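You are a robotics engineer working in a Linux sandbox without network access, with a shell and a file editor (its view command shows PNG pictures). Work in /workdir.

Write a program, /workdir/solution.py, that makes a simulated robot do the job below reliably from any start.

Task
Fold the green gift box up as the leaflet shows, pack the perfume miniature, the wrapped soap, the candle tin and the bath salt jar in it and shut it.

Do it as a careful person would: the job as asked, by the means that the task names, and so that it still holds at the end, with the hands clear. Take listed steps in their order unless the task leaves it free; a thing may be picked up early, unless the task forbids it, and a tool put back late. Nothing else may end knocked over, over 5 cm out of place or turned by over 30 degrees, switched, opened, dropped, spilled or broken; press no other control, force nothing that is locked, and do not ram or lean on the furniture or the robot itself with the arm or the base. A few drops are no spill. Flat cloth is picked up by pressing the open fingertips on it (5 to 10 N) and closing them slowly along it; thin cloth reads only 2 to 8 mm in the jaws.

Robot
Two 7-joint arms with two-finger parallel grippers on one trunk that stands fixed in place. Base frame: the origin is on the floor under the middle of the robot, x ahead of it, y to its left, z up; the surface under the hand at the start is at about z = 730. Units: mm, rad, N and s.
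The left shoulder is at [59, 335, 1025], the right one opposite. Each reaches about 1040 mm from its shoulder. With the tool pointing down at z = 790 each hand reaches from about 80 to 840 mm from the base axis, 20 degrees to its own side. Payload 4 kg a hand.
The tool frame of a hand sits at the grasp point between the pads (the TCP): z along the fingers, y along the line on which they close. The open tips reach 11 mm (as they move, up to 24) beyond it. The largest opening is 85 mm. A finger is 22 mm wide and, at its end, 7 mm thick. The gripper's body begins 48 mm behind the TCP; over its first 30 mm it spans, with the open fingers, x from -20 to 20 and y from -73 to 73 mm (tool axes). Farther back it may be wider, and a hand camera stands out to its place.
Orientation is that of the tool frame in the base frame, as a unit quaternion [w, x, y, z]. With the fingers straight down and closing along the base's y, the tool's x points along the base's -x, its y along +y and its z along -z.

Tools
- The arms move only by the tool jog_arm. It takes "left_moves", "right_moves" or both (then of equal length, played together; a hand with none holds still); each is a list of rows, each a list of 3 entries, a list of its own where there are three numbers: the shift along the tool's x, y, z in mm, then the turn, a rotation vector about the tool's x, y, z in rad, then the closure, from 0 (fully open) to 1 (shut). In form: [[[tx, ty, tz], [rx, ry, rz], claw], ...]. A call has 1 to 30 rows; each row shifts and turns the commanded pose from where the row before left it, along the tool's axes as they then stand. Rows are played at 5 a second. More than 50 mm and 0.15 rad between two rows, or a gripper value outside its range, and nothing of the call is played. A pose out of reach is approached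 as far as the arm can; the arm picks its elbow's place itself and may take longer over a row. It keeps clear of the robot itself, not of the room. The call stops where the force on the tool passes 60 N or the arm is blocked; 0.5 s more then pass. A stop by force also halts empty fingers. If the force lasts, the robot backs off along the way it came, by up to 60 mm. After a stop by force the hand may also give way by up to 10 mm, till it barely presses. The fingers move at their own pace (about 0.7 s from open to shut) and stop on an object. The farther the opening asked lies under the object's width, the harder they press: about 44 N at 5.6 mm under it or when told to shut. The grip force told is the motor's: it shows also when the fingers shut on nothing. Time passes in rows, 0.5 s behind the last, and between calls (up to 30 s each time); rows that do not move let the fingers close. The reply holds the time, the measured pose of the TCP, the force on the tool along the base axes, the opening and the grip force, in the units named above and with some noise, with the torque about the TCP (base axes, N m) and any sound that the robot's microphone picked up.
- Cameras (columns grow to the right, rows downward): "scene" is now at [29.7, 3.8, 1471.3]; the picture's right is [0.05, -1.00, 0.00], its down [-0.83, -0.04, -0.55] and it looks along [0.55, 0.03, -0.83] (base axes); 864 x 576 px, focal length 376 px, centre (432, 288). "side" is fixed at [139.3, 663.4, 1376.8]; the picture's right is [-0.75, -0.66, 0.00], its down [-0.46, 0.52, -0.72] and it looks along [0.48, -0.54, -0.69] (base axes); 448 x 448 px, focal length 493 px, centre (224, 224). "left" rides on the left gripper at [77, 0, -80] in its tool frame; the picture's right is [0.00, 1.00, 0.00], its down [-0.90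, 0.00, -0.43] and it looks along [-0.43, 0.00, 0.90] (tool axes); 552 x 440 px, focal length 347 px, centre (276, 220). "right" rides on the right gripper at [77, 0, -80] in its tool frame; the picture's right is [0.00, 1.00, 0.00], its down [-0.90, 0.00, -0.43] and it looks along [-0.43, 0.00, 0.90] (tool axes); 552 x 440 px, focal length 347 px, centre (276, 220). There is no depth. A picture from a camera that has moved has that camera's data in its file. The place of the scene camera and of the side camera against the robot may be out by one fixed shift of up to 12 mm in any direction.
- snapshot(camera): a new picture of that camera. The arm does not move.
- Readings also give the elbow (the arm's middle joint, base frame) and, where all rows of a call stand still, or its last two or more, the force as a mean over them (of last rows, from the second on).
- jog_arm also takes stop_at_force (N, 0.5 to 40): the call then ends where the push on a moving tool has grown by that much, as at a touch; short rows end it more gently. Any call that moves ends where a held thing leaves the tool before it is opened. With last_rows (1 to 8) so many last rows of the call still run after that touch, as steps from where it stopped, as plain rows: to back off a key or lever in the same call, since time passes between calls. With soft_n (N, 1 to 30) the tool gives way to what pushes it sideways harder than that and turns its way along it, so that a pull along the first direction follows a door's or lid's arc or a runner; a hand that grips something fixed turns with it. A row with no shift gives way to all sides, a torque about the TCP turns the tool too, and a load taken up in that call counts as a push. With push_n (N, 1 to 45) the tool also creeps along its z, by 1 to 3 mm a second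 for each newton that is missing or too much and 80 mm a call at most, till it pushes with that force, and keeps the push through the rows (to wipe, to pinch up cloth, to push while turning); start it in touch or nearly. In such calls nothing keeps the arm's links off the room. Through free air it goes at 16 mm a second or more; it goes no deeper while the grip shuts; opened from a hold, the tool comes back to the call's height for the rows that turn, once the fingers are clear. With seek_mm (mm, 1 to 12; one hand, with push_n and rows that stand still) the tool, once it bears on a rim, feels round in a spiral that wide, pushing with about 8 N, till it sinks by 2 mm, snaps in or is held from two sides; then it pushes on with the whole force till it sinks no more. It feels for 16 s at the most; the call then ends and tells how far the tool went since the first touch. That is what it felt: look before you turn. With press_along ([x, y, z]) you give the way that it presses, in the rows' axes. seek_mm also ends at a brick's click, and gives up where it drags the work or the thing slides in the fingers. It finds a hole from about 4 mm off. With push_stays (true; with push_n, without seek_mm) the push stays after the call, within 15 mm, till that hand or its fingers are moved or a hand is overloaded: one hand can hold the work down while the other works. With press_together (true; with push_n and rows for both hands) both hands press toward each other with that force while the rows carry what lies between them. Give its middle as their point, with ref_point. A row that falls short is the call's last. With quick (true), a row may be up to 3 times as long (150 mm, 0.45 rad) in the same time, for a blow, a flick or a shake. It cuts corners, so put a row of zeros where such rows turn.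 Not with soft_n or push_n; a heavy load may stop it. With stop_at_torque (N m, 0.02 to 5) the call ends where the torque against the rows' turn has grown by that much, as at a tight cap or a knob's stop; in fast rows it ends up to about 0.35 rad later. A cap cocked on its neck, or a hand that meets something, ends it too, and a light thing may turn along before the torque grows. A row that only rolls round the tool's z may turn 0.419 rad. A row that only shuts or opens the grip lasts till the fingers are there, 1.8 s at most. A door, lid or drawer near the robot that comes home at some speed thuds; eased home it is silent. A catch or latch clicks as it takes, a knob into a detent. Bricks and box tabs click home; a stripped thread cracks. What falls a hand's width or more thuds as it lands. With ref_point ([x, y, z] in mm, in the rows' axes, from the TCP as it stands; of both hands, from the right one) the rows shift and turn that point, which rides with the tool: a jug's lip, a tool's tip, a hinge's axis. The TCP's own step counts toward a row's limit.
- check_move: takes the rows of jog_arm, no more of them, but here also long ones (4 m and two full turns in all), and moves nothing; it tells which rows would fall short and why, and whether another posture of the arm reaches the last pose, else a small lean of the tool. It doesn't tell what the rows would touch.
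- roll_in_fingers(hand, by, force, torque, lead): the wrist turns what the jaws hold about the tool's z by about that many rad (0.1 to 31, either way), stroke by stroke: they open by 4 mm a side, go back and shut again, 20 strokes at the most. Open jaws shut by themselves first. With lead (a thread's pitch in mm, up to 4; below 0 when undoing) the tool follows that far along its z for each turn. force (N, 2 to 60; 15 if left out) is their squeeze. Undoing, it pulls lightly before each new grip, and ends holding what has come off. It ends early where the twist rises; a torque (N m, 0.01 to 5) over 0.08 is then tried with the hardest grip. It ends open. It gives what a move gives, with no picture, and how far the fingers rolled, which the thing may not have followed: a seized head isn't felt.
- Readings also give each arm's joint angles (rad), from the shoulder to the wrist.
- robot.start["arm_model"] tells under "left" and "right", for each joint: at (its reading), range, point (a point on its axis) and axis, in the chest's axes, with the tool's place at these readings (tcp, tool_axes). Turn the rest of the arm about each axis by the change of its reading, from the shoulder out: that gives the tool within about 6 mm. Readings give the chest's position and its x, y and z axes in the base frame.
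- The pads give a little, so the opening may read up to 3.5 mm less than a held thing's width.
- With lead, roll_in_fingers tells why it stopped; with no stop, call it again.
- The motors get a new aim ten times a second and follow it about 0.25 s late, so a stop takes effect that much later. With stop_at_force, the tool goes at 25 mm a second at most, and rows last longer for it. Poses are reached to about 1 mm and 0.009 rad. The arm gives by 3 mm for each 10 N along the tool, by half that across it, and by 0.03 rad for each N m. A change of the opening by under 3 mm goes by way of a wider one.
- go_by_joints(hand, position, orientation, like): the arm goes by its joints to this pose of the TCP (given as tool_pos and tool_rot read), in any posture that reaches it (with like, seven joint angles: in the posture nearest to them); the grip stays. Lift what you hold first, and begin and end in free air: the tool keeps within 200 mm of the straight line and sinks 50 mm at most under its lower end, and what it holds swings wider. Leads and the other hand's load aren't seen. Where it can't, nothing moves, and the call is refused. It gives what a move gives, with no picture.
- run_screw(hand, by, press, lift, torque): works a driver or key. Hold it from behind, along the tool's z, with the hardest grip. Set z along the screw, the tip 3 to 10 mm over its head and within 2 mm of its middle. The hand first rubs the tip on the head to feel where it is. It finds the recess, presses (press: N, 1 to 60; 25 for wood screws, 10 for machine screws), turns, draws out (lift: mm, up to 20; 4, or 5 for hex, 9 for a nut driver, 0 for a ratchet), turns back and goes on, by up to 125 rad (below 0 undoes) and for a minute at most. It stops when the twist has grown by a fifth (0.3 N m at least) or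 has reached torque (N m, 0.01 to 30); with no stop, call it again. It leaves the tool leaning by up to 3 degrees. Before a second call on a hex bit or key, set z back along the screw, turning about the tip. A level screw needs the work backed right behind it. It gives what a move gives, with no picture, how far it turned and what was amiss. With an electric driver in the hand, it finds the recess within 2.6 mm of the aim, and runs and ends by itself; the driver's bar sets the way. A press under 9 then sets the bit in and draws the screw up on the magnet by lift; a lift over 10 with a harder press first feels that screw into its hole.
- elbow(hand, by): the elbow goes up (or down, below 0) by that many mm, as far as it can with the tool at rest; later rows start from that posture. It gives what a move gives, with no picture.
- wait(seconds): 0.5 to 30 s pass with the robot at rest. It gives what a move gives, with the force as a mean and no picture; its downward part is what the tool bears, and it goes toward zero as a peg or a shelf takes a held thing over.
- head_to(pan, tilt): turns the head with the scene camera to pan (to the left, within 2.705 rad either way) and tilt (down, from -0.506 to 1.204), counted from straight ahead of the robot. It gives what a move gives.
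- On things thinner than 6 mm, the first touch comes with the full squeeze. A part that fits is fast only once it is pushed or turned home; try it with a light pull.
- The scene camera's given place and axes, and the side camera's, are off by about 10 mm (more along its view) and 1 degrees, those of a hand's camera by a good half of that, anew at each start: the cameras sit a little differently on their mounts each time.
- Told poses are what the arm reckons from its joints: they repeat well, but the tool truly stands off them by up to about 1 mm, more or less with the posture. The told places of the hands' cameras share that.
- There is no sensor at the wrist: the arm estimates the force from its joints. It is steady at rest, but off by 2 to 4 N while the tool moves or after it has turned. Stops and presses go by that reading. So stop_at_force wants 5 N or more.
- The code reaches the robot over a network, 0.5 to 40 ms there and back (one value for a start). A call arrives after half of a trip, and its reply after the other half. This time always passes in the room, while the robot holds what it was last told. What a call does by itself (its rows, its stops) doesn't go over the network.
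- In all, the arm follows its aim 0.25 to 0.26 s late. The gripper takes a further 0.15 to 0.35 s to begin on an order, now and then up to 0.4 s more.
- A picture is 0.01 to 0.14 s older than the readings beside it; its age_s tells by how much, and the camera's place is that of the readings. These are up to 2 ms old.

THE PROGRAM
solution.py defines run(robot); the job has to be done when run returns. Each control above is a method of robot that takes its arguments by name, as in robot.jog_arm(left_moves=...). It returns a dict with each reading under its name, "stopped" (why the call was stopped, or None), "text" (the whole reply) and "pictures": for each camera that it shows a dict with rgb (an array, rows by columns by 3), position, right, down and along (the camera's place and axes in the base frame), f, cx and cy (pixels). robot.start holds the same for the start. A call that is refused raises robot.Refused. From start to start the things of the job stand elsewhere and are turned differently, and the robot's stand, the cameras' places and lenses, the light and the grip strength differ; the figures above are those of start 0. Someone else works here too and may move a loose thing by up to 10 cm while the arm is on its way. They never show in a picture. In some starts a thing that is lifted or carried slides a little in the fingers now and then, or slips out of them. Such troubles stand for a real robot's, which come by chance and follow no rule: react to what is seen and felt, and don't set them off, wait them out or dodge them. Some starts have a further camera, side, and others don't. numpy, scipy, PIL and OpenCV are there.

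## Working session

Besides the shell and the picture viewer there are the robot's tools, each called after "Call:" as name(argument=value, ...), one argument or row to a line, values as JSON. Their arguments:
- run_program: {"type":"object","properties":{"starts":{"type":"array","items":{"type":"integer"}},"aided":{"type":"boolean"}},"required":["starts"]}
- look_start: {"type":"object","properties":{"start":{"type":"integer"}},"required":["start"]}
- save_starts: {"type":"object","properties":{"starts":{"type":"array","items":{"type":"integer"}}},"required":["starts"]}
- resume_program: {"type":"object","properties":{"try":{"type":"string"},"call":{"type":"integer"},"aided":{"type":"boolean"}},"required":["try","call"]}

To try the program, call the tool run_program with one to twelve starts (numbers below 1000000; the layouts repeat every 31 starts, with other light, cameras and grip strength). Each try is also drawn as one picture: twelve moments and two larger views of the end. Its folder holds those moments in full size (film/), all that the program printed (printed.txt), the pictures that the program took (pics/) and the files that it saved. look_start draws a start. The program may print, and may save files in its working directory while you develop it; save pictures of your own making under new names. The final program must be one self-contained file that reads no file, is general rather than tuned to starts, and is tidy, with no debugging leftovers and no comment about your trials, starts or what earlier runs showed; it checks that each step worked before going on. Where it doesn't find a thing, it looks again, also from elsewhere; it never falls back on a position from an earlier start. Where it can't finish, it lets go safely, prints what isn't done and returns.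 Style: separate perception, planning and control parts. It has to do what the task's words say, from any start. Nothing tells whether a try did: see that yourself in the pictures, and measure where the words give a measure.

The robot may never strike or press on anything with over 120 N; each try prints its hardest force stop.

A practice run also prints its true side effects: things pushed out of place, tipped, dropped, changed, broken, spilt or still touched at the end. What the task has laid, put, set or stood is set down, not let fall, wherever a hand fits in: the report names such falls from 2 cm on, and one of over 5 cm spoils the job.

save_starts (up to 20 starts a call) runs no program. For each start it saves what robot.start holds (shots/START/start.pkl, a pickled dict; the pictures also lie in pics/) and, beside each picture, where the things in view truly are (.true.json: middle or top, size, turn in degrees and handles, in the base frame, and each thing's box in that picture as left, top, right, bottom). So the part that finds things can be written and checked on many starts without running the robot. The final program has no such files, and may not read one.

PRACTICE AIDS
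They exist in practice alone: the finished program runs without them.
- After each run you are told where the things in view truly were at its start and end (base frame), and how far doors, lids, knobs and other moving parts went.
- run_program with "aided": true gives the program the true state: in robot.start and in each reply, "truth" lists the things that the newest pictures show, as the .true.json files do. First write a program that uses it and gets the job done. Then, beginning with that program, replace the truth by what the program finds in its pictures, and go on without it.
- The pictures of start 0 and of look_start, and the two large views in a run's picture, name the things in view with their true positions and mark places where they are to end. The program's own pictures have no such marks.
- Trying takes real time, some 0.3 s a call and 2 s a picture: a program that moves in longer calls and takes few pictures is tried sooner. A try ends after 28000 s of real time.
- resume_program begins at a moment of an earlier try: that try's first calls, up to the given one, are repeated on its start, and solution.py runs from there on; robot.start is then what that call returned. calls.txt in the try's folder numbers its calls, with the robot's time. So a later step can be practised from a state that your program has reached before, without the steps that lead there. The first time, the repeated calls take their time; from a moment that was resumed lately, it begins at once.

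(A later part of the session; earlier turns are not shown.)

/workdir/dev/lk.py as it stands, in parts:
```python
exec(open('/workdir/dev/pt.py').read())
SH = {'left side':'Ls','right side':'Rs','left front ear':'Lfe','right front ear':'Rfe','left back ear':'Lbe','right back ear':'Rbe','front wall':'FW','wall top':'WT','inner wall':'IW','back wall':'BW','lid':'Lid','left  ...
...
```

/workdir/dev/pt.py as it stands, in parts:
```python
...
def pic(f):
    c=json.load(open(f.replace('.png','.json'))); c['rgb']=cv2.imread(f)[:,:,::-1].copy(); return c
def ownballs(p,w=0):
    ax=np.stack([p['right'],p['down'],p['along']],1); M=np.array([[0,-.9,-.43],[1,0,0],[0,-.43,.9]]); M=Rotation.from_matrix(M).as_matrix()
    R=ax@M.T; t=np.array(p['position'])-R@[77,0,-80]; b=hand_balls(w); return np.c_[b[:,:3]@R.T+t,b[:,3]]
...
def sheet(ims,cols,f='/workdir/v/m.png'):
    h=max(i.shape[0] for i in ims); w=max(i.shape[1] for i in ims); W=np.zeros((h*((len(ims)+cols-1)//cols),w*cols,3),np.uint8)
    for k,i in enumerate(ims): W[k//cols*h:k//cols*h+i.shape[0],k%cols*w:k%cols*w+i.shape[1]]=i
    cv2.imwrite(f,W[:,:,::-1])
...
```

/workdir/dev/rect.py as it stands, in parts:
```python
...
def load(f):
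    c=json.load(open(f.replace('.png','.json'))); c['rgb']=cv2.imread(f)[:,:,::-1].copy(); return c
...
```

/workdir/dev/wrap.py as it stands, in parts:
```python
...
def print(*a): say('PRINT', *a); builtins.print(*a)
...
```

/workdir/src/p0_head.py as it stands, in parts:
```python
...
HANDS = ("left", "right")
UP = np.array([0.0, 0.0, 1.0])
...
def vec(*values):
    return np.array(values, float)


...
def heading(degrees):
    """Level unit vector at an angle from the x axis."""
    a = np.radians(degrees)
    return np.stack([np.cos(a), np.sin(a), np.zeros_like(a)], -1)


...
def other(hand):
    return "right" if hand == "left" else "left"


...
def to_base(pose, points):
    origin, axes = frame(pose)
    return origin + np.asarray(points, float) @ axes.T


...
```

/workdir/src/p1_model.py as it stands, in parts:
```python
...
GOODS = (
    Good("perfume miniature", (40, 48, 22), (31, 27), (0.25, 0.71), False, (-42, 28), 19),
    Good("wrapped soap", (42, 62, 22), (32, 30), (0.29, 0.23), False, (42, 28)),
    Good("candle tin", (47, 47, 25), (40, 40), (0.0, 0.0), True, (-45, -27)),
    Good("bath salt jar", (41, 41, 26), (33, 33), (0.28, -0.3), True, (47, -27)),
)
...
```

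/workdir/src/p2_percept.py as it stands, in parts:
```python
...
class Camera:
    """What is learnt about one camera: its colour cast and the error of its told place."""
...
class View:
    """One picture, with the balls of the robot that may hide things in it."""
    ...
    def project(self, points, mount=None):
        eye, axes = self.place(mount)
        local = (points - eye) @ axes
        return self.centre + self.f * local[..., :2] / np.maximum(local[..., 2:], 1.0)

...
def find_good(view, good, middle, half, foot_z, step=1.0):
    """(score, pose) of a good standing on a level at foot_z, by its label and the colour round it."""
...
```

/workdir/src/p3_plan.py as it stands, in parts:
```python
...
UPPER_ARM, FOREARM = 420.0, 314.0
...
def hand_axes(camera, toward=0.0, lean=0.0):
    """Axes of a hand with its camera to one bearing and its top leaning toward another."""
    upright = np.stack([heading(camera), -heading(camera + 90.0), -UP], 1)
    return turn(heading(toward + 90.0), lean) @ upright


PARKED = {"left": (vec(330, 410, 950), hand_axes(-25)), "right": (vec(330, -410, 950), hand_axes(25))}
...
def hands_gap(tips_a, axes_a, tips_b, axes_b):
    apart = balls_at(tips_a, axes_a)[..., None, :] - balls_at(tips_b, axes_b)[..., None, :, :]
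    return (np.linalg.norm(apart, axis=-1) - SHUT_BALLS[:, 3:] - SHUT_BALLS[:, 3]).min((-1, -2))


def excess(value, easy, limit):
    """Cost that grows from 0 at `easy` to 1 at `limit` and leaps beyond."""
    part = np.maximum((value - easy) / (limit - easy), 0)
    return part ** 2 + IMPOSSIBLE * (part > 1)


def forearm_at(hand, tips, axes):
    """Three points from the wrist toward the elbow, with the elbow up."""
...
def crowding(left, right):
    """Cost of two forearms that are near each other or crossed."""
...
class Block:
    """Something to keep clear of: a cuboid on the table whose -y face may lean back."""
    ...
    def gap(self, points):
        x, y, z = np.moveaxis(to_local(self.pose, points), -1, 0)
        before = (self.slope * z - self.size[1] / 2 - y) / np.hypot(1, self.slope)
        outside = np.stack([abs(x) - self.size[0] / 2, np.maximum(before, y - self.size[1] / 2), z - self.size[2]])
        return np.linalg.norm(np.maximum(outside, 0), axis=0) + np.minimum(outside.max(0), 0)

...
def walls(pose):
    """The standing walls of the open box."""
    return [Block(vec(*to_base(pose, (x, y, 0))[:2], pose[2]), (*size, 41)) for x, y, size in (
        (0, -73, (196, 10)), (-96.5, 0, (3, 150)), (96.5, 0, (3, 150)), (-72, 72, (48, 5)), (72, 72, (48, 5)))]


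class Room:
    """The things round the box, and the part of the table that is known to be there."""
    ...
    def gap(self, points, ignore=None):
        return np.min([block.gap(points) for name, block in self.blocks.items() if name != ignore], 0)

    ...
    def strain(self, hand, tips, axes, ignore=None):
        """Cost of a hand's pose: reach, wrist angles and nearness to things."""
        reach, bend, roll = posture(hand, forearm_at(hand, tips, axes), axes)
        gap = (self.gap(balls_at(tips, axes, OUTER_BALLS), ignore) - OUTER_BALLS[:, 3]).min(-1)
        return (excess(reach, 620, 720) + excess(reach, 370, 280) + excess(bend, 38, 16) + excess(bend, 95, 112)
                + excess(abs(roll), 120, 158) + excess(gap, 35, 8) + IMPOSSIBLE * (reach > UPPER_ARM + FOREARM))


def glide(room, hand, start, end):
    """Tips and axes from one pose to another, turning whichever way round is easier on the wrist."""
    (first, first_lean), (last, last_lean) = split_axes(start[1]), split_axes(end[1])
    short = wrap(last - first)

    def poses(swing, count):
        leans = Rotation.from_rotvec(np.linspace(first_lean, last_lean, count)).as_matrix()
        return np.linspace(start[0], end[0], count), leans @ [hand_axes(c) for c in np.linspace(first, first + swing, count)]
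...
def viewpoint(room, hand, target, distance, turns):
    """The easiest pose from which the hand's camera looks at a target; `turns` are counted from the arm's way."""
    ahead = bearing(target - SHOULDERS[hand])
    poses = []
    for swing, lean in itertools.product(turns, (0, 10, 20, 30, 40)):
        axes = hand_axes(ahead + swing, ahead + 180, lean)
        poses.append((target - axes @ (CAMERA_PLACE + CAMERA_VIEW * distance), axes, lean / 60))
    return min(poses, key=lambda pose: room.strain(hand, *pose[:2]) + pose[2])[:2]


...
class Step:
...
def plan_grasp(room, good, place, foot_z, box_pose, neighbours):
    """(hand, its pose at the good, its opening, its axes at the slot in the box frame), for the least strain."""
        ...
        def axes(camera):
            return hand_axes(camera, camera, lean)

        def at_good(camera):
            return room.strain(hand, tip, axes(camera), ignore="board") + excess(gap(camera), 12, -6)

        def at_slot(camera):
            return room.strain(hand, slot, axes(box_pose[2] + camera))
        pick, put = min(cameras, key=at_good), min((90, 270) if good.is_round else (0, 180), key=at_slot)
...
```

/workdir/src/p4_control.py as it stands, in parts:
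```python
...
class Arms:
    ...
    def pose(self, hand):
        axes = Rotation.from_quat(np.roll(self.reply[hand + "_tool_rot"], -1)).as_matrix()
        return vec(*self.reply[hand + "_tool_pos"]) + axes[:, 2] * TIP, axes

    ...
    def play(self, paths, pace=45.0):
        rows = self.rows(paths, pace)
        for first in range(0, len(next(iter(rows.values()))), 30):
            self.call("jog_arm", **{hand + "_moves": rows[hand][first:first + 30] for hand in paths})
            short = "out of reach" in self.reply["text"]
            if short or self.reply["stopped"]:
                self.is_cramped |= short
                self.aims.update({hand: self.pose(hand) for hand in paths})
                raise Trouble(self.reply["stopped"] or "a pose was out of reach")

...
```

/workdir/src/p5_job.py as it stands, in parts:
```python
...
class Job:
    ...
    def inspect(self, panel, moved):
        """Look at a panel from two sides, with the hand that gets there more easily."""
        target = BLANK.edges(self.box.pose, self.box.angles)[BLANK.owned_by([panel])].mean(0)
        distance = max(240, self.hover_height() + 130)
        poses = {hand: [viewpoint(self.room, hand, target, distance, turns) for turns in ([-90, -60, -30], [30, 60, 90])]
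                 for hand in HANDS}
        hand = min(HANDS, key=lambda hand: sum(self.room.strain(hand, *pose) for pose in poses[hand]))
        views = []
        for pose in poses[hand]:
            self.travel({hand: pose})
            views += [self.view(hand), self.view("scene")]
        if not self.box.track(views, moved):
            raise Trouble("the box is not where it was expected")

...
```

```bash
cd /workdir && cat src/p2_percept.py
```

```text
# ======================================================================================
# Perception
# ======================================================================================

class Camera:
    """What is learnt about one camera: its colour cast and the error of its told place."""

    def __init__(self, name):
        self.name = name
        self.gains = None
        self.mount = np.zeros(6)    # shift (mm) and turn (degrees) in the camera's own axes
        self.spread = vec(12, 12, 15, 1.2, 1.2, 1.2) if name == "scene" else vec(7, 7, 7, 0.8, 0.8, 0.8)

    def balance(self, rgb):
        """Take the white table, the largest bright area, as neutral."""
        pixels = rgb[::3, ::3].reshape(-1, 3) + 1.0
        pixels = pixels[(pixels[:, 1] < 1.4 * pixels[:, 0]) & (pixels.max(1) < 254)]
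        pixels = pixels[pixels.sum(1) >= np.percentile(pixels.sum(1), 60)]
        self.gains = np.median(pixels[:, 1:2] / pixels, 0)


class View:
    """One picture, with the balls of the robot that may hide things in it."""

    def __init__(self, camera, picture, balls):
        self.camera, self.balls = camera, balls
        if camera.gains is None:
            camera.balance(picture["rgb"])
        self.rgb = (picture["rgb"] * camera.gains).astype(np.float32)
        self.told_eye = np.array(picture["position"], float)
        told = np.stack([picture["right"], picture["down"], picture["along"]], 1)
        self.told_axes = Rotation.from_matrix(told).as_matrix()
        self.f, self.centre = picture["f"], vec(picture["cx"], picture["cy"]) - 0.5
        self.size = vec(*self.rgb.shape[1::-1])
        self.green = self.rgb[..., 1] - self.rgb[..., 0]
        self.light = self.rgb[..., 1] + self.rgb[..., 0] + 16

    def place(self, mount=None):
        mount = self.camera.mount if mount is None else mount
        return (self.told_eye + self.told_axes @ mount[:3],
                self.told_axes @ Rotation.from_rotvec(np.radians(mount[3:])).as_matrix())

    def project(self, points, mount=None):
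        eye, axes = self.place(mount)
        local = (points - eye) @ axes
        return self.centre + self.f * local[..., :2] / np.maximum(local[..., 2:], 1.0)

    def rays(self, pixels):
        flat = (pixels - self.centre) / self.f
        return unit(np.concatenate([flat, np.ones_like(flat[..., :1])], -1)) @ self.place()[1].T

    def on_level(self, pixels, z):
        eye, rays = self.place()[0], self.rays(pixels)
        return eye + rays * (z - eye[2]) / np.minimum(rays[..., 2:], -1e-3)

    def shows(self, points, margin=4):
        """Whether points lie in the picture and are not hidden by the robot."""
        pixels, eye = self.project(points), self.place()[0]
        seen = np.all((pixels > margin) & (pixels < self.size - 1 - margin), -1)
        reach, rays = np.linalg.norm(points - eye, axis=-1), unit(points - eye)
        for *middle, radius in self.balls:
            offset = middle - eye
            span = offset @ offset
            if span > (radius + 12) ** 2:
                along = rays @ offset
                seen &= (along < 0) | (along > reach) | (span - along ** 2 > (radius + 3) ** 2)
        return seen

    def sample(self, image, pixels):
        grid = pixels.reshape(-1, pixels.shape[-2], 2).astype(np.float32)
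        values = cv2.remap(image, grid, None, cv2.INTER_LINEAR, borderMode=cv2.BORDER_REPLICATE)
        return values.reshape(pixels.shape[:-1] + image.shape[2:])

    def from_above(self, middle, half, step, z):
        """The picture laid on a level plane: colours, where they are valid, and each cell's place."""
        ticks = np.arange(-half, half + step / 2, step)
        x, y = np.meshgrid(middle[0] + ticks, middle[1] + ticks)
        points = np.stack([x, y, np.full_like(x, z)], -1)
        return self.sample(self.rgb, self.project(points)), self.shows(points, 0), points


def greenness(rgb):
    """About 1 on the card and 0 on everything that is not green."""
    red, green, blue = np.moveaxis(rgb, -1, 0)
    return np.clip((green - np.maximum(red, blue - 3)) / (green + 12) / 0.1 - 0.6, 0, 1)


def likeness(rgb, colour, tolerance):
    """1 where the hue is that of the colour, falling to 0 at the tolerance."""
    red = rgb[..., :1] + 4
    miss = np.linalg.norm((rgb[..., :1] - rgb[..., 1:]) / red - colour, axis=-1)
    return np.clip(2 - 2 * miss / tolerance, 0, 1) * (rgb.max(-1) > 45)


def patch(size, yaw, step, half, is_round=False):
    """Picture (0..1) of a centred rectangle or disc."""
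    ticks = np.arange(-half, half + 1) * step
    cells = np.stack([*np.meshgrid(ticks, ticks), np.zeros((len(ticks),) * 2)], -1)
    x, y = cells @ heading(yaw), cells @ heading(yaw + 90)
    outside = np.hypot(x, y) - size[0] / 2 if is_round else np.maximum(abs(x) - size[0] / 2, abs(y) - size[1] / 2)
    return np.clip(0.5 - outside / step, 0, 1)


def match(image, valid, template):
    """How well a 0..1 image fits a signed template at each cell, from -1 to 1."""
    signed = np.where(valid, 2 * image - 1, 0).astype(np.float32)
    kernel = (template / np.abs(template).sum()).astype(np.float32)
    return cv2.filter2D(signed, -1, kernel, borderType=cv2.BORDER_CONSTANT)


def best_of(yaws, scores_at, points):
    """(score, pose) of the best cell at the best yaw."""
    found = []
    for yaw in yaws:
        scores = scores_at(yaw)
        cell = np.unravel_index(np.argmax(scores), scores.shape)
        found.append((float(scores[cell]), vec(*points[cell][:2], yaw)))
    return max(found, key=lambda f: f[0])


def find_board(view):
    """(score, pose) of the wooden board, with the goods on it counted as part of it."""
    step = 4.0
    rgb, valid, points = view.from_above(vec(600, 0), 600, step, TABLE_Z + BOARD[2])
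    wood = likeness(rgb, WOOD, 0.2)
    laden = np.max([wood] + [likeness(rgb, good.colour, 0.3) for good in GOODS if any(good.colour)], 0)
    table = likeness(rgb, (0, 0), 0.15) * (rgb[..., 1] > 0.6 * np.percentile(rgb[valid][:, 1], 75))

    def scores_at(yaw):
        board = patch(BOARD, yaw, step, 42)
        around = patch(np.add(BOARD, 40), yaw, step, 42) - board
        return (match(laden, valid, board) + (match(table, valid, around) - match(wood, valid, around)) / 2) / 2
    return best_of(np.arange(0, 180, 4), scores_at, points)


def find_leaflet(view):
    """(score, pose) of the leaflet, from the grid of its green drawings."""
    green = greenness(view.rgb)
    _, _, stats, middles = cv2.connectedComponentsWithStats((green > 0.5).astype(np.uint8))
    blobs = view.on_level(middles[1:][stats[1:, cv2.CC_STAT_AREA] > 40], TABLE_Z + DRAWING_ROWS[0])

    def on_face(columns, heights):
        return [(c * DRAWING_PITCH, z * LEAFLET_SLOPE - LEAFLET[1] / 2, z) for c in columns for z in heights]
    drawn = on_face((-1, 0, 1), DRAWING_ROWS + DRAWING_ROWS[:1])
    bare = on_face((-2, -0.5, 0.5, 2), DRAWING_ROWS) + on_face((-1, 0, 1), (-5, 80))
    found = [(0.0, None)]
    for (a, b), column in itertools.product(itertools.permutations(blobs, 2), (-0.5, 0.5)):
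        if abs(np.linalg.norm(b - a) - DRAWING_PITCH) < 25:
            yaw = bearing(b - a)
            middle = (a + b) / 2 - frame((0, 0, yaw))[1] @ on_face([column], DRAWING_ROWS[:1])[0]
            pose = vec(*middle[:2], yaw)
            if to_local(pose, view.place()[0])[1] < 0:
                good, bad = (view.sample(green, view.project(to_base(pose, p))).mean() for p in (drawn, bare))
                found.append((good - bad, pose))
    return max(found, key=lambda f: f[0])


def find_table(view, seeds, blank):
    """Points of bare table: the even, neutral areas that lie among the seeds or touch the blank."""
    step = 4.0
    rgb, valid, points = view.from_above(vec(600, 100), 500, step, TABLE_Z)
    rgb = cv2.medianBlur(np.ascontiguousarray(rgb), 5)
    light = np.log(cv2.GaussianBlur(rgb.mean(-1), (0, 0), 1.0) + 1)
    slope = np.hypot(*np.gradient(light))
    even = valid & (slope < 0.006) & (likeness(rgb, (0, 0), 0.12) > 0.5)
    even = cv2.erode(even.astype(np.uint8), np.ones((3, 3), np.uint8))
    _, labels = cv2.connectedComponents(even, connectivity=4)
    outside = hull_distance(seeds, points)
    inner = (outside < -25) & (even > 0)
    usual = np.median(light[inner])
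    inner |= (hull_distance(blank, points) < 12) & (even > 0)
    chosen = np.isin(labels, labels[inner & (light > usual - 0.08)]) & (light > usual - 0.15)
    return points[chosen & (outside < 220)]


def find_good(view, good, middle, half, foot_z, step=1.0):
    """(score, pose) of a good standing on a level at foot_z, by its label and the colour round it."""
    rgb, valid, points = view.from_above(middle, half + 35, step, foot_z + good.size[2])
    pale, cream = likeness(rgb, np.divide(CREAM, 2), 0.2), likeness(rgb, CREAM, 0.13)
    colour = likeness(rgb, good.colour, 0.25 if any(good.colour) else 0.13) * (1 - cream)

    def scores_at(yaw):
        label, top, halo = (patch(size, yaw, step, int(42 / step), good.is_round)
                            for size in (good.label, good.size, np.add(good.size, 10)))
        scores = (match(pale if any(good.colour) else cream, valid, label) + match(colour, valid, top - label)) / 2
        if not any(good.colour):    # in strong light bare metal and label look alike
            scores = np.maximum(scores, np.minimum(match(pale, valid, top), -match(pale, valid, halo - top)))
        return scores - 1 + match(np.ones_like(pale), valid, top)
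    return best_of([0] if good.is_round else np.arange(0, 180, 3 * step), scores_at, points)


def search_box(view, angles):
    """(score, pose) of the box, roughly, by its green shape."""
    step, size, middle = 4.0, 90, vec(550, 80)
    rgb, valid, points = view.from_above(middle, 650, step, TABLE_Z + CARD)
    green, eye = greenness(rgb), view.place()[0]

    def scores_at(yaw):
        shape = np.zeros((2 * size + 1,) * 2, np.uint8)
        for name, rot, shift in zip(BLANK.NAMES, *BLANK.placed(vec(*middle[:2], yaw), angles)):
            corners = np.array(PANELS[name][3]) @ rot[:, :2].T + shift
            corners = eye + (corners - eye) * (TABLE_Z + CARD - eye[2]) / (corners[:, 2:] - eye[2])
            cells = (corners[:, :2] - middle[:2]) / step + size
            cv2.fillPoly(shape, [np.round(cells).astype(np.int32)], 1)
        ring = cv2.dilate(shape, np.ones((13, 13), np.uint8)) - shape
        return match(green, valid, shape / shape.sum() - ring / ring.sum())
    return best_of(np.arange(-180, 180, 5), scores_at, points)


class Outline:
    """The points of the model at which a view should show green end."""

    def __init__(self, view, pose, angles, panels=None):
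        self.view = view
        rots, shifts = BLANK.placed(pose, angles)
        eye = view.place()[0]
        rot, shift = rots[BLANK.owner], shifts[BLANK.owner]
        middle = np.einsum("nij,nj->ni", rot, BLANK.points) + shift
        outward = np.einsum("nij,nj->ni", rot, BLANK.normals)
        facing = np.sum(unit(eye - middle) * rot[:, :, 2], 1)
        face = np.sign(facing)[:, None] * CARD / 2
        points = middle + face * rot[:, :, 2]
        pixels = view.project(points)
        along = unit(view.project(points + np.cross(outward, rot[:, :, 2])) - pixels)
        normals = along[:, ::-1] * [1, -1]
        beyond = points + outward - face * rot[:, :, 2] * (np.sum(outward * (eye - middle), 1) > 0)[:, None]
        normals *= np.sign(np.sum(normals * (view.project(beyond) - pixels), 1))[:, None]
        reach = np.linalg.norm(points - eye, axis=1)
        rim = np.sum(normals * (view.project(middle - face * rot[:, :, 2]) - pixels), 1)
        inner = BLANK.first_hit(rots, shifts, eye, view.rays(pixels - 2 * normals))
        own = BLANK.first_hit(rots, shifts, eye, unit(points - outward - eye))
        behind = [BLANK.first_hit(rots, shifts, eye, view.rays(pixels + (np.maximum(rim, 0)[:, None] + d) * normals))
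                  for d in (2, 4)]
        shows_end = np.isinf(behind).all(0) & (np.abs(facing) > 0.12) & (BLANK.is_cut | (rim < 0.3))
        shows_rim = BLANK.is_cut & (rim > 2.0) & (behind[0] > reach + 6)
        keep = (view.shows(points) & (own > reach - 3) & np.isfinite(inner) & (shows_end | shows_rim)
                & BLANK.owned_by(panels))
        self.kept, self.owner, self.flat = keep, BLANK.owner[keep], (BLANK.points + face * UP)[keep]
        self.pixels, self.normals, self.scale = pixels[keep], normals[keep], reach[keep] / view.f

    def measure(self, span):
        """Look within span (mm) across each point for the end of green; set `targets` and `found`."""
        self.found, self.targets = np.zeros(len(self.pixels), bool), self.pixels
        if not len(self.pixels):
            return self
        limit = np.maximum(span / self.scale, 1.5)
        steps = np.arange(-np.ceil(limit.max()) - 3, np.ceil(limit.max()) + 3.1, 0.5)
        line = self.pixels[:, None] + steps[None, :, None] * self.normals[:, None]
        beside = (self.normals[:, ::-1] * [1, -1])[:, None] * 1.5
        green, light = (sum(self.view.sample(image, line + k * beside) for k in (-1, 0, 1))
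                        for image in (self.view.green, self.view.light))
        drop = green[:, :-4] - green[:, 4:]
        hue = green / light
        inside, outside, offsets = hue[:, :-10], hue[:, 10:], steps[5:-5]
        fit = (inside > 0.13) & (outside < 0.62 * inside) & (np.abs(offsets) <= limit[:, None])
        merit = np.where(fit, drop[:, 3:-3] * (1 - 0.4 * (offsets / limit[:, None]) ** 2), 0)
        best = np.argmax(merit, 1)
        rows = np.arange(len(best))
        around = np.maximum(drop[rows[:, None], best[:, None] + np.arange(7)], 0)
        around = np.maximum(around - 0.4 * around[:, 3:4], 0)
        offset = offsets[best] + 0.5 * (around @ np.arange(-3, 4)) / np.maximum(around.sum(1), 1e-6)
        self.found = merit[rows, best] > 12
        self.targets = self.pixels + offset[:, None] * self.normals
        return self

    def misses(self, rots, shifts, mount=None):
        """Distances (pixels) from the found edges to the model's."""
        points = np.einsum("nij,nj->ni", rots[self.owner], self.flat) + shifts[self.owner]
        return np.sum((self.view.project(points, mount) - self.targets) * self.normals, 1)[self.found]


def fit_box(views, pose, angles, free=(), cameras=(), panels=None, spans=(8, 4, 2, 1.5)):
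    """Refine the pose, the hinges named in `free` and the mounts of `cameras` on the edges in the views."""
    pose, angles = np.array(pose, float), dict(angles)
    start = np.concatenate([pose, [angles.get(n, 0.0) for n in free], np.zeros(6 * len(cameras))])
    spread = np.concatenate([[40, 40, 20], np.full(len(free), 12.0)] + [c.spread for c in cameras])

    def unpack(x):
        mounts = dict(zip(cameras, x[3 + len(free):].reshape(-1, 6)))
        return x[:3], {**angles, **dict(zip(free, x[3:]))}, mounts

    def residuals(x):
        at, folds, mounts = unpack(x)
        rots, shifts = BLANK.placed(at, folds)
        return np.concatenate([o.misses(rots, shifts, mounts.get(o.view.camera)) for o in outlines])

    x = np.concatenate([start[:3 + len(free)]] + [c.mount for c in cameras])
    for span in spans:
        outlines = [Outline(view, pose, angles, panels).measure(span) for view in views]
        width = np.concatenate([np.maximum(span / 3 / o.scale[o.found], 0.5) for o in outlines])
        if len(width) < 20:
            break
        miss = residuals(x)
        slopes = np.stack([(residuals(x + step) - miss) / 0.02 for step in np.eye(len(x)) * 0.02], 1)
        change = np.zeros(len(x))
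        for _ in range(8):
            weight = 1 / (1 + ((miss + slopes @ change) / width) ** 2) / 2
            normal = slopes.T @ (slopes * weight[:, None]) + np.diag(spread ** -2.0)
            change = -np.linalg.solve(normal, slopes.T @ (weight * miss) + (x - start) / spread ** 2)
        x = x + change
        pose, angles, mounts = unpack(x)
        for camera, mount in mounts.items():
            camera.mount = mount
    return pose, angles, [Outline(view, pose, angles).measure(1.5) for view in views]


def agreement(outlines, panels=None):
    """How many of the expected edge points were found, and how many were expected."""
    found = np.concatenate([o.found[BLANK.owned_by(panels)[o.kept]] for o in outlines])
    return int(found.sum()), len(found)


def fits(outlines, panels=None, part=0.6):
    found, expected = agreement(outlines, panels)
    return found >= part * expected


def merit(outlines):
    found, expected = agreement(outlines)
    return found - 0.8 * (expected - found)


def scan_hinges(views, pose, angles, names, values, span):
    """The best of several settings of some hinges."""
    return max(({**angles, **dict(zip(names, value))} for value in values),
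               key=lambda setting: merit([Outline(view, pose, setting).measure(span) for view in views]))


def search_hinges(views, pose, angles, moved):
    """(pose, angles, outlines) when the hinges in `moved` may stand at any angle."""
    still = [name for name in PANELS if name not in carried_by(moved)]
    pose = fit_box(views, pose, angles, panels=still, spans=(16, 10, 6, 3, 2))[0]
    chain = [name for name in moved if name in ROLLING]
    if chain:
        folds = itertools.product((0, 12, 24, 36, 50, 68, 90), *[(0, 48, 90)] * (len(chain) - 1))
        angles = scan_hinges(views, pose, angles, chain, folds, 8)
    for name in moved:
        near = angles.get(name, 0)
        values = near + np.arange(-24, 25, 3) if chain else np.arange(-48 if "ear" in name else 0, 140, 4)
        angles = scan_hinges(views, pose, angles, [name], sorted(values[:, None], key=lambda v: abs(v - near)), 3)
    return fit_box(views, pose, angles, moved, spans=(4, 2, 1.5))


class Box:
    """What is known of the box: its pose and the angles of its hinges."""

    def __init__(self):
        self.pose, self.angles, self.unseen = None, {}, []

    def height(self):
        return BLANK.edges(self.pose, self.angles)[:, 2].max() - TABLE_Z

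    def track(self, views, moved=()):
        """Follow the box in new views, with the hinges in `moved` free; tells whether it fits them."""
        result = fit_box(views, self.pose, self.angles, moved, spans=(10, 6, 3, 2, 1.5))
        if not all(fits(result[2], panels, 0.7) for panels in [None] + [[name] for name in moved]):
            result = max(result, search_hinges(views, self.pose, self.angles, moved), key=lambda r: merit(r[2]))
        if not fits(result[2]) or agreement(result[2])[0] < 40:
            return False
        self.pose, self.angles, outlines = result
        if self.angles.get("front wall", 0) > ROLLED:
            self.angles.update(dict.fromkeys(FRONT_STRIP, 90))
        self.unseen = [name for name in moved if agreement(outlines, carried_by([name]))[0] < 7]
        return True
```

```bash
cd /workdir && cat > dev/t13.py <<'E'
import glob,pickle,sys
exec('\n\n'.join(open(f).read() for f in sorted(glob.glob('/workdir/src/p*.py'))))
np.set_printoptions(suppress=True,precision=1,linewidth=200)
d=pickle.loads(pickle.load(open('runs/074_start21/ck.pkl','rb'))[334])
room=Room(); room.blocks={n:Block(*b) for n,b in d['blocks'].items()}; room.table=d['table']
print(d['places'],d['pose'],{n:b.pose for n,b in room.blocks.items()})
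G={g.name:g for g in GOODS}
for name in ('candle tin','bath salt jar'):
  p=d['places'][name]; good=G[name]
  nb=walls(d['pose'])+[Block(q,G[n].outline) for n,q in d['places'].items() if n!=name]
  for h in HANDS:
   for lean in (0,-12,12):
    out=[]
    for c in range(0,360,30):
        tip=vec(*p[:2],741); ax=hand_axes(c,c,lean)
        fingers = tip + np.outer((-1, 1), heading(c + 90)) * (good.size[0] / 2 + 14) + UP * 12
        g=min(b.gap(fingers).min() for b in nb)-12
        out.append('%.1f/%.0f'%(room.strain(h,tip,ax,ignore='board'),g))
    slot=to_base(d['pose'],(*good.slot,6))
    print(name,h,lean,' '.join(out),'| slot',[round(float(room.strain(h,slot,hand_axes(d['pose'][2]+c,d['pose'][2]+c,lean))),1) for c in (90,270)])
  print(plan_grasp(room,good,p,738,d['pose'],nb))
E
python3 dev/t13.py
```

```text
{'perfume miniature': array([615.1,  25.3,  81. ]), 'wrapped soap': array([536. ,  37.4,  81. ]), 'candle tin': array([ 339., -352.,    0.]), 'bath salt jar': array([ 410., -398.,    0.])} [ 580.6   57.1 -187.5] {'trunk': array([0., 0., 0.]), 'board': array([ 400., -332.,  148.]), 'leaflet': array([ 848.9, -391.3, -129.6])}
candle tin left 0 101.5/38 101.5/20 101.6/7 102.5/17 153.4/36 101.9/54 101.5/38 101.5/20 101.5/7 101.5/17 101.5/36 101.5/54 | slot [0.0, 0.0]
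candle tin left -12 1.0/38 101.8/20 103.0/7 154.9/17 155.9/36 103.8/54 102.3/38 101.4/20 0.7/7 0.4/17 0.3/36 0.5/54 | slot [0.0, 0.1]
candle tin left 12 102.3/38 101.4/20 0.7/7 1.1/17 52.0/36 0.6/54 1.0/38 101.8/20 102.9/7 103.8/17 104.0/36 103.4/54 | slot [0.1, 0.0]
candle tin right 0 52.4/38 52.4/20 52.4/7 52.4/17 52.4/36 53.2/54 104.6/38 52.9/20 52.4/7 52.4/17 52.4/36 52.4/54 | slot [0.8, 0.7]
candle tin right -12 156.6/38 156.2/20 103.6/7 1.9/17 1.3/36 51.7/54 52.5/38 51.6/20 1.4/7 2.1/17 104.2/36 156.4/54 | slot [102.1, 0.2]
candle tin right 12 0.1/38 0.3/20 0.7/7 1.7/17 103.2/36 104.0/54 104.1/38 103.9/20 102.9/7 1.4/17 0.6/36 0.2/54 | slot [0.2, 101.9]
('left', (array([ 339., -352.,  741.]), array([[ 0.3, -1. ,  0.1],
       [-0.9, -0.3, -0.2],
       [ 0.2,  0. , -1. ]])), np.float64(65.0), array([[ 0. ,  1. ,  0. ],
       [ 1. , -0. ,  0.2],
       [ 0.2,  0. , -1. ]]))
bath salt jar left 0 103.8/36 103.8/18 103.8/6 104.6/14 155.9/31 104.2/48 103.8/36 103.8/18 103.8/6 103.8/14 103.8/31 103.8/48 | slot [0.0, 0.0]
bath salt jar left -12 102.8/36 104.1/18 105.6/6 107.7/14 159.4/31 107.1/48 105.2/36 103.7/18 102.5/6 101.7/14 101.6/31 101.9/48 | slot [0.0, 0.0]
bath salt jar left 12 105.2/36 103.7/18 102.5/6 102.4/14 153.7/31 102.2/48 102.8/36 104.1/18 105.6/6 106.9/14 107.2/31 106.6/48 | slot [0.0, 0.0]
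bath salt jar right 0 0.6/36 0.6/18 0.6/6 0.6/14 0.7/31 51.7/48 52.3/36 0.9/18 0.6/6 0.6/14 0.6/31 0.6/48 | slot [0.3, 0.0]
bath salt jar right -12 53.3/36 52.0/18 0.8/6 0.3/14 0.6/31 51.6/48 52.0/36 0.9/18 0.3/6 0.5/14 51.6/31 52.9/48 | slot [1.0, 0.0]
bath salt jar right 12 0.0/36 0.0/18 0.1/6 0.5/14 51.6/31 52.9/48 53.3/36 52.0/18 0.8/6 0.2/14 0.0/31 0.0/48 | slot [0.0, 0.6]
('right', (array([ 410., -398.,  741.]), array([[ 1., -0.,  0.],
       [ 0., -1.,  0.],
       [ 0.,  0., -1.]])), np.float64(59.0), array([[-0., -1.,  0.],
       [-1.,  0.,  0.],
       [ 0.,  0., -1.]]))
```

```bash
cd /workdir && python3 - <<'E'
import re
p='src/p3_plan.py'; s=open(p).read()
s=s.replace('''(reach > UPPER_ARM + FOREARM))

''','''(reach > UPPER_ARM + FOREARM))

    def strain_alone(self, hand, tips, axes, ignore=None):
        """Cost of a hand's pose while the other hand is parked."""
        parked = PARKED[other(hand)]
        arms = {hand: forearm_at(hand, tips, axes), other(hand): forearm_at(other(hand), *parked)}
        return self.strain(hand, tips, axes, ignore) + excess(hands_gap(tips, axes, *parked), 35, 5) + crowding(**arms)

''',1)
s=s.replace("key=lambda pose: room.strain(hand, *pose[:2]) + pose[2])[:2]","key=lambda pose: room.strain_alone(hand, *pose[:2]) + pose[2])[:2]")
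s=s.replace('return room.strain(hand, tip, axes(camera), ignore="board")','return room.strain_alone(hand, tip, axes(camera), ignore="board")')
s=s.replace('return room.strain(hand, slot, axes(box_pose[2] + camera))','return room.strain_alone(hand, slot, axes(box_pose[2] + camera))')
open(p,'w').write(s)
p='src/p5_job.py'; s=open(p).read()
s=s.replace("sum(self.room.strain(hand, *pose) for pose in poses[hand])","sum(self.room.strain_alone(hand, *pose) for pose in poses[hand])")
open(p,'w').write(s)
p='src/p4_control.py'; s=open(p).read()
s=s.replace('''                self.is_cramped |= short
''','''                self.is_cramped |= short or "other arm" in self.reply["text"]
''')
open(p,'w').write(s)
E
python3 dev/t13.py | grep -A2 "^("; grep -n "strain_alone" src/*; cat dev/lay.py | head -20; python3 -c "
import json;R=json.load(open('dev/rooms.json'))
for k,v in R.items(): print(k,[round(x) for x in v['box']],[round(x) for x in v['board']],[round(x) for x in v['leaflet']])"
```

```text
('right', (array([ 339., -352.,  741.]), array([[ 1. , -0. , -0.2],
       [ 0. , -1. ,  0. ],
       [-0.2,  0. , -1. ]])), np.float64(65.0), array([[ 0. ,  1. , -0. ],
--
('right', (array([ 410., -398.,  741.]), array([[ 1., -0.,  0.],
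       [ 0., -1.,  0.],
       [ 0.,  0., -1.]])), np.float64(59.0), array([[-0., -1.,  0.],
src/p3_plan.py:126:    def strain_alone(self, hand, tips, axes, ignore=None):
src/p3_plan.py:186:    return min(poses, key=lambda pose: room.strain_alone(hand, *pose[:2]) + pose[2])[:2]
src/p3_plan.py:379:            return room.strain_alone(hand, tip, axes(camera), ignore="board") + excess(gap(camera), 12, -6)
src/p3_plan.py:382:            return room.strain_alone(hand, slot, axes(box_pose[2] + camera))
src/p5_job.py:41:        hand = min(HANDS, key=lambda hand: sum(self.room.strain_alone(hand, *pose) for pose in poses[hand]))
import json,glob,numpy as np
L={}
for s in range(31):
    T={}
    for f in sorted(glob.glob(f'/workdir/shots/{s}/pics/*.true.json')):
        for t in json.load(open(f))['things']: T[t['name']]=t
    g=lambda n:(T[n]['centre'][:2]+[T[n]['yaw']]) if n in T else None
    L[s]={n:g(n) for n in('green gift box','goods board','gift box leaflet','perfume miniature','wrapped soap','candle tin','bath salt jar')}
    if __name__=='__main__':print(s,*[np.array(L[s][n],int).tolist() if L[s][n] else None for n in('green gift box','goods board','gift box leaflet')],[n for n in T if 'gift' not in n and n not in L[s]])
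json.dump(L,open('/workdir/dev/lay.json','w'))
0 [542, 140, 79] [512, -128, 52] [876, 279, -74]
1 [487, 192, 47] [524, -172, 176] [795, 45, -101]
2 [658, 52, 102] [392, -236, 148] [824, -278, -147]
3 [609, 97, -39] [536, -168, 76] [960, -183, -139]
4 [428, 234, -113] [576, -176, 32] [920, 225, -92]
5 [359, 200, -92] [528, -132, 176] [795, 90, -85]
6 [395, 207, -26] [548, -140, 144] [796, 278, -94]
7 [610, 54, -125] [436, -280, 0] [966, -242, -141]
8 [600, 75, -109] [480, -200, 136] [966, -184, -140]
9 [568, 151, -90] [436, -220, 76] [902, -198, -127]
10 [514, 169, -16] [524, -164, 4] [856, 32, -76]
11 [513, 201, -7] [472, -132, 56] [884, 22, -102]
12 [619, 81, -37] [364, -224, 164] [945, -122, -152]
13 [645, 67, -10] [396, -136, 120] [834, -233, -142]
14 [582, -10, -111] [364, -224, 156] [947, -200, -132]
15 [449, 257, -65] [600, -188, 92] [930, 176, -108]
16 [611, 226, -41] [492, -176, 140] [922, -151, -153]
17 [625, 83, -148] [396, -120, 160] [885, -298, -129]
18 [613, 75, -128] [368, -280, 36] [901, -214, -141]
19 [603, 121, -31] [348, -212, 156] [841, -224, -156]
20 [616, 8, -25] [484, -280, 80] [807, -407, -141]
21 [603, -65, -56] [404, -332, 148] [853, -388, -129]
22 [383, 244, -58] [492, -152, 76] [820, 230, -92]
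23 [401, 235, 4] [476, -176, 100] [833, 19, -104]
24 [626, 190, -21] [484, -128, 144] [1028, -40, -139]
25 [523, 9, -81] [404, -264, 108] [829, -316, -133]
26 [436, 199, 41] [428, -124, 120] [876, -18, -106]
27 [458, 185, -18] [456, -84, 64] [822, 192, -106]
28 [552, 28, -107] [376, -180, 96] [787, -304, -132]
29 [502, 196, -57] [440, -128, 84] [850, 145, -98]
30 [513, 194, -35] [396, -144, 104] [882, 169, -98]
```

```bash
cd /workdir && for s in 7 10; do grep -A16 'GOODS cost' runs/074_start$s/log.txt | cut -c1-200; echo; done; for r in runs/074_*; do grep END $r/log.txt | cut -c1-200; done
```

```text
#292 t397 GOODS cost 0.4 box [649, -97, 17]: r [-42, -27] cam0 lean0@-90
 #294 t404 perfume miniature
 #310 t426 wrapped soap
 #326 t446 candle tin
  !! #331 t455 the candle tin is not in the fingers
  trouble    t455  |r -310.3,-137.2,11.6 F0,-0,-0
@337
#337 t458 GOODS cost 0.4 box [650, -98, 17]: r [-42, -27] cam90 lean0@-90
 #337 t458 candle tin
   seen wrapped soap [-224.1 -209.1] -6 tilt 0
 #357 t483 bath salt jar
@380
#380 t513 SLIDE right [651, -98, 18] -> [631, -18, -11]
#392 t530 LID cost 0.3 box [633, -19, -11]: l [0, 300] cam90 lean0@-90; r [2, -22] cam-90 lean10@-90
  look42 slr  err [-1.2  0.5 -0.4] BW87/87 Lid94/96 Fl86/84 0.3s
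END #435 t613 real 981 cpu 38 Ls90 Rs90 Lfe90 Rfe90 Lbe90 Rbe90 FW89 WT88 IW91 BW87 Lid96 Lw93 Rw98 Fl84 todo []

#301 t434 GOODS cost 0.0 box [328, 147, -94]: r [-42, -27] cam90 lean0@-90
 #303 t440 perfume miniature
 #319 t463 wrapped soap
 #335 t484 candle tin
  !! #340 t493 the candle tin is not in the fingers
  trouble    t493  |r 349.6,189.8,10.7 F0,-0,-0
@346
#346 t497 GOODS cost 0.0 box [328, 146, -94]: r [-42, -27] cam180 lean0@-90
 #346 t497 candle tin
   seen wrapped soap [ 147.1 -237.2] -55 tilt 0
 #366 t522 bath salt jar
@389
#389 t552 SLIDE right [328, 147, -94] -> [508, 187, 5]
#401 t569 LID cost 0.2 box [507, 186, 4]: l [0, 300] cam90 lean0@-90; r [2, -22] cam-90 lean10@-90
  look42 slr  err [-0.2 -0.7  0.4] BW86/87 Lid92/96 Fl86/84 0.2s
END #444 t651 real 1016 cpu 57 Ls90 Rs92 Lfe90 Rfe90 Lbe89 Rbe89 FW89 WT87 IW92 BW87 Lid96 Lw97 Rw96 Fl84 todo []

END #423 t572 real 928 cpu 47 Ls92 Rs91 Lfe90 Rfe90 Lbe94 Rbe94 FW89 WT88 IW91 Lw95 Rw95 todo ['flap', 'goods', 'lid']
END #444 t651 real 1016 cpu 57 Ls90 Rs92 Lfe90 Rfe90 Lbe89 Rbe89 FW89 WT87 IW92 BW87 Lid96 Lw97 Rw96 Fl84 todo []
END #515 t748 real 1251 cpu 69 Ls90 Rs91 Lfe90 Rfe90 Lbe89 Rbe89 FW89 WT87 IW92 BW87 Lid96 Lw96 Rw97 Fl84 todo []
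END #416 t606 real 940 cpu 40 Ls92 Rs92 Lfe90 Rfe90 Lbe90 Rbe90 FW89 WT87 IW92 BW87 Lid96 Lw96 Rw98 Fl84 todo []
END #468 t681 real 1095 cpu 51 Ls91 Rs92 Lfe90 Rfe90 Lbe92 Rbe91 FW89 WT89 IW90 BW87 Lid96 Lw96 Rw98 Fl84 todo []
END #408 t572 real 910 cpu 37 Ls91 Rs91 Lfe90 Rfe90 Lbe89 Rbe89 FW89 WT88 IW91 BW87 Lid96 Lw94 Rw98 Fl84 todo []
END #491 t710 real 1063 cpu 46 Ls90 Rs92 Lfe90 Rfe90 Lbe90 Rbe91 FW89 WT89 IW91 BW87 Lid96 Lw97 Rw96 Fl82 todo []
END #382 t502 real 804 cpu 39 Ls91 Rs91 Lfe90 Rfe90 Lbe95 Rbe96 FW89 WT89 IW90 Lw98 Rw95 Fl52 todo ['goods', 'lid']
END #461 t671 real 1114 cpu 44 Ls91 Rs91 Lfe90 Rfe90 Lbe89 Rbe89 FW89 WT86 IW92 BW87 Lid96 Lw94 Rw98 Fl84 todo []
END #435 t613 real 981 cpu 38 Ls90 Rs90 Lfe90 Rfe90 Lbe90 Rbe90 FW89 WT88 IW91 BW87 Lid96 Lw93 Rw98 Fl84 todo []
```

```bash
cd /workdir && cat dev/pt.py; sed -n '335,350p' runs/074_start7/calls.txt | cut -c1-160; ls runs/074_start7/pics | tail -40 | tr '\n' ' '
```

```text
import sys,glob,json,time,pickle,os
import numpy as np
np.set_printoptions(suppress=True,precision=2,linewidth=200)
exec(''.join(open(f).read() for f in sorted(glob.glob('/workdir/src/p[0-3]*.py'))))
def pic(f):
    c=json.load(open(f.replace('.png','.json'))); c['rgb']=cv2.imread(f)[:,:,::-1].copy(); return c
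def ownballs(p,w=0):
    ax=np.stack([p['right'],p['down'],p['along']],1); M=np.array([[0,-.9,-.43],[1,0,0],[0,-.43,.9]]); M=Rotation.from_matrix(M).as_matrix()
    R=ax@M.T; t=np.array(p['position'])-R@[77,0,-80]; b=hand_balls(w); return np.c_[b[:,:3]@R.T+t,b[:,3]]
def draw(o,sc=1.5):
    im=cv2.resize(np.clip(o.view.rgb,0,255).astype(np.uint8),None,fx=sc,fy=sc)
    for p,t,f in zip(o.pixels,o.targets,o.found):
        cv2.circle(im,tuple(np.round(((p+.5)*sc-.5)*8).astype(int)),8,(255,255,0) if f else (255,0,0),-1,cv2.LINE_AA,3)
    return im
def sheet(ims,cols,f='/workdir/v/m.png'):
    h=max(i.shape[0] for i in ims); w=max(i.shape[1] for i in ims); W=np.zeros((h*((len(ims)+cols-1)//cols),w*cols,3),np.uint8)
    for k,i in enumerate(ims): W[k//cols*h:k//cols*h+i.shape[0],k%cols*w:k%cols*w+i.shape[1]]=i
    cv2.imwrite(f,W[:,:,::-1])
def calib(s):
    d=f'/workdir/runs/042_start{s}/pics/'; C={n:Camera(n) for n in('scene','left','right')}
    sc=View(C['scene'],pic(sorted(glob.glob(d+'*scene.png'))[1]),[]); t=time.time()
    score,pose=search_box(sc,{},vec(550,80),350,np.arange(-180,180,5)); pose,_,o=fit_box([sc],pose,{},spans=(15,8,4)); print('coarse',score,pose,agreement(o),time.time()-t)
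    V=[]
    for h in HANDS:
        if h=='left' and s==1: pass
        for f in sorted(glob.glob(d+f'*_{h}.png'))[1:4]:
            p=pic(f); V.append(View(C[h],p,ownballs(p)))
    return C,sc,V,pose
335 457.3 s snapshot
336 457.3 s snapshot
337 458.5 s wait
338 460.4 s jog_arm
339 460.4 s snapshot
340 462.3 s jog_arm
341 462.3 s snapshot
342 466.8 s jog_arm
343 466.8 s snapshot
344 468.7 s jog_arm
345 470.1 s jog_arm
346 471.9 s jog_arm
347 473.2 s jog_arm
348 476.3 s jog_arm
349 476.3 s snapshot
350 476.4 s snapshot
391_scene.json 391_scene.png 392_right.json 392_right.png 399_right.json 399_right.png 401_right.json 401_right.png 403_scene.json 403_scene.png 404_left.json 404_left.png 405_right.json 405_right.png 408_scene.json 408_scene.png 409_right.json 409_right.png 417_scene.json 417_scene.png 418_right.json 418_right.png 420_scene.json 420_scene.png 421_left.json 421_left.png 422_right.json 422_right.png 426_scene.json 426_scene.png 427_left.json 427_left.png 428_right.json 428_right.png 460_scene.json 460_scene.png 461_left.json 461_left.png 462_right.json 462_right.png 
```

```bash
cd /workdir && ls runs/074_start7/pics | grep png | tr '\n' ' ' | cut -c 1500-2600; cat runs/074_start7/pics/392_right.json | head -c 900
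```

```text
png 319_right.png 321_right.png 328_scene.png 329_right.png 336_right.png 338_right.png 344_scene.png 345_right.png 352_right.png 354_right.png 360_scene.png 361_left.png 362_right.png 365_right.png 367_right.png 369_right.png 375_scene.png 376_right.png 383_right.png 385_right.png 391_scene.png 392_right.png 399_right.png 401_right.png 403_scene.png 404_left.png 405_right.png 408_scene.png 409_right.png 417_scene.png 418_right.png 420_scene.png 421_left.png 422_right.png 426_scene.png 427_left.png 428_right.png 460_scene.png 461_left.png 462_right.png 
{"position": [678.4, -35.0, 885.6], "right": [0.9506, 0.3105, 0.0042], "down": [0.2783, -0.858, 0.4316], "along": [0.1376, -0.4091, -0.902], "f": 346.8, "cx": 276.0, "cy": 220.0, "age_s": 0.033}
```

```bash
cd /workdir && cat > dev/t14.py <<'E'
exec(open('/workdir/dev/pt.py').read())
ims=[]
for run,at,files in (('074_start7',337,['365_right','367_right','369_right']),('074_start10',346,None)):
    d=pickle.loads(pickle.load(open(f'runs/{run}/ck.pkl','rb'))[at])
    if files is None:
        fs=sorted(os.path.basename(f)[:-4] for f in glob.glob(f'runs/{run}/pics/*.png')); 
        k=[i for i,f in enumerate(fs) if f.endswith('left')]; 
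        # three right pictures after a left one, in a row
        files=[fs[i+2:i+5] for i in k if all(x.endswith('right') for x in fs[i+1:i+5]) and len(fs[i+1:i+5])==4][-1]; print(files)
    C=Camera('right'); C.mount,C.gains=d['cams']['right']
    for f in files:
        p=pic(f'runs/{run}/pics/{f}.png'); v=View(C,p,ownballs(p,85)); im=np.clip(v.rgb,0,255).astype(np.uint8).copy()
        for g in GOODS:
            sc,pl=find_good(v,g,d['places']['candle tin'],190,738,2.0); sc,pl=find_good(v,g,pl,8,738)
            print(run,f,g.name,round(sc,2),pl); q=v.project(vec(*pl[:2],760)).astype(int); cv2.putText(im,'%s%.2f'%(g.name[0],sc),(int(q[0]),int(q[1])+12*GOODS.index(g)),0,.45,(255,0,0))
        ims.append(im)
sheet(ims,3)
E
python3 dev/t14.py
```

```text
074_start7 365_right perfume miniature 0.0 [ 381.9 -444.1    0. ]
074_start7 365_right wrapped soap 0.38 [ 453.9 -266.1   42. ]
074_start7 365_right candle tin 0.9 [ 457.9 -263.1    0. ]
074_start7 365_right bath salt jar 0.64 [ 483.9 -326.1    0. ]
074_start7 367_right perfume miniature 0.0 [ 439.9 -518.1    0. ]
074_start7 367_right wrapped soap 0.38 [ 458.9 -268.1  102. ]
074_start7 367_right candle tin 0.79 [ 457.9 -263.1    0. ]
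074_start7 367_right bath salt jar 0.78 [ 483.9 -326.1    0. ]
074_start7 369_right perfume miniature 0.0 [ 495.9 -377.1    0. ]
074_start7 369_right wrapped soap 0.38 [ 451.9 -269.1   42. ]
074_start7 369_right candle tin 0.86 [ 457.9 -264.1    0. ]
074_start7 369_right bath salt jar 0.53 [ 483.9 -327.1    0. ]
['376_right', '378_right', '380_right']
074_start10 376_right perfume miniature 0.0 [ 481.1 -323.2    0. ]
074_start10 376_right wrapped soap 0.35 [ 493.1 -121.2   99. ]
074_start10 376_right candle tin 0.89 [ 496.1 -129.2    0. ]
074_start10 376_right bath salt jar 0.5 [ 571.1 -209.2    0. ]
074_start10 378_right perfume miniature 0.0 [ 384.1 -400.2    0. ]
074_start10 378_right wrapped soap 0.35 [ 496.1 -134.2  117. ]
074_start10 378_right candle tin 0.62 [ 497.1 -130.2    0. ]
074_start10 378_right bath salt jar 0.76 [ 571.1 -209.2    0. ]
074_start10 380_right perfume miniature 0.0 [ 391.1 -228.2    0. ]
074_start10 380_right wrapped soap 0.36 [ 494.1 -123.2   93. ]
074_start10 380_right candle tin 0.93 [ 496.1 -129.2    0. ]
074_start10 380_right bath salt jar 0.78 [ 571.1 -210.2    0. ]
```

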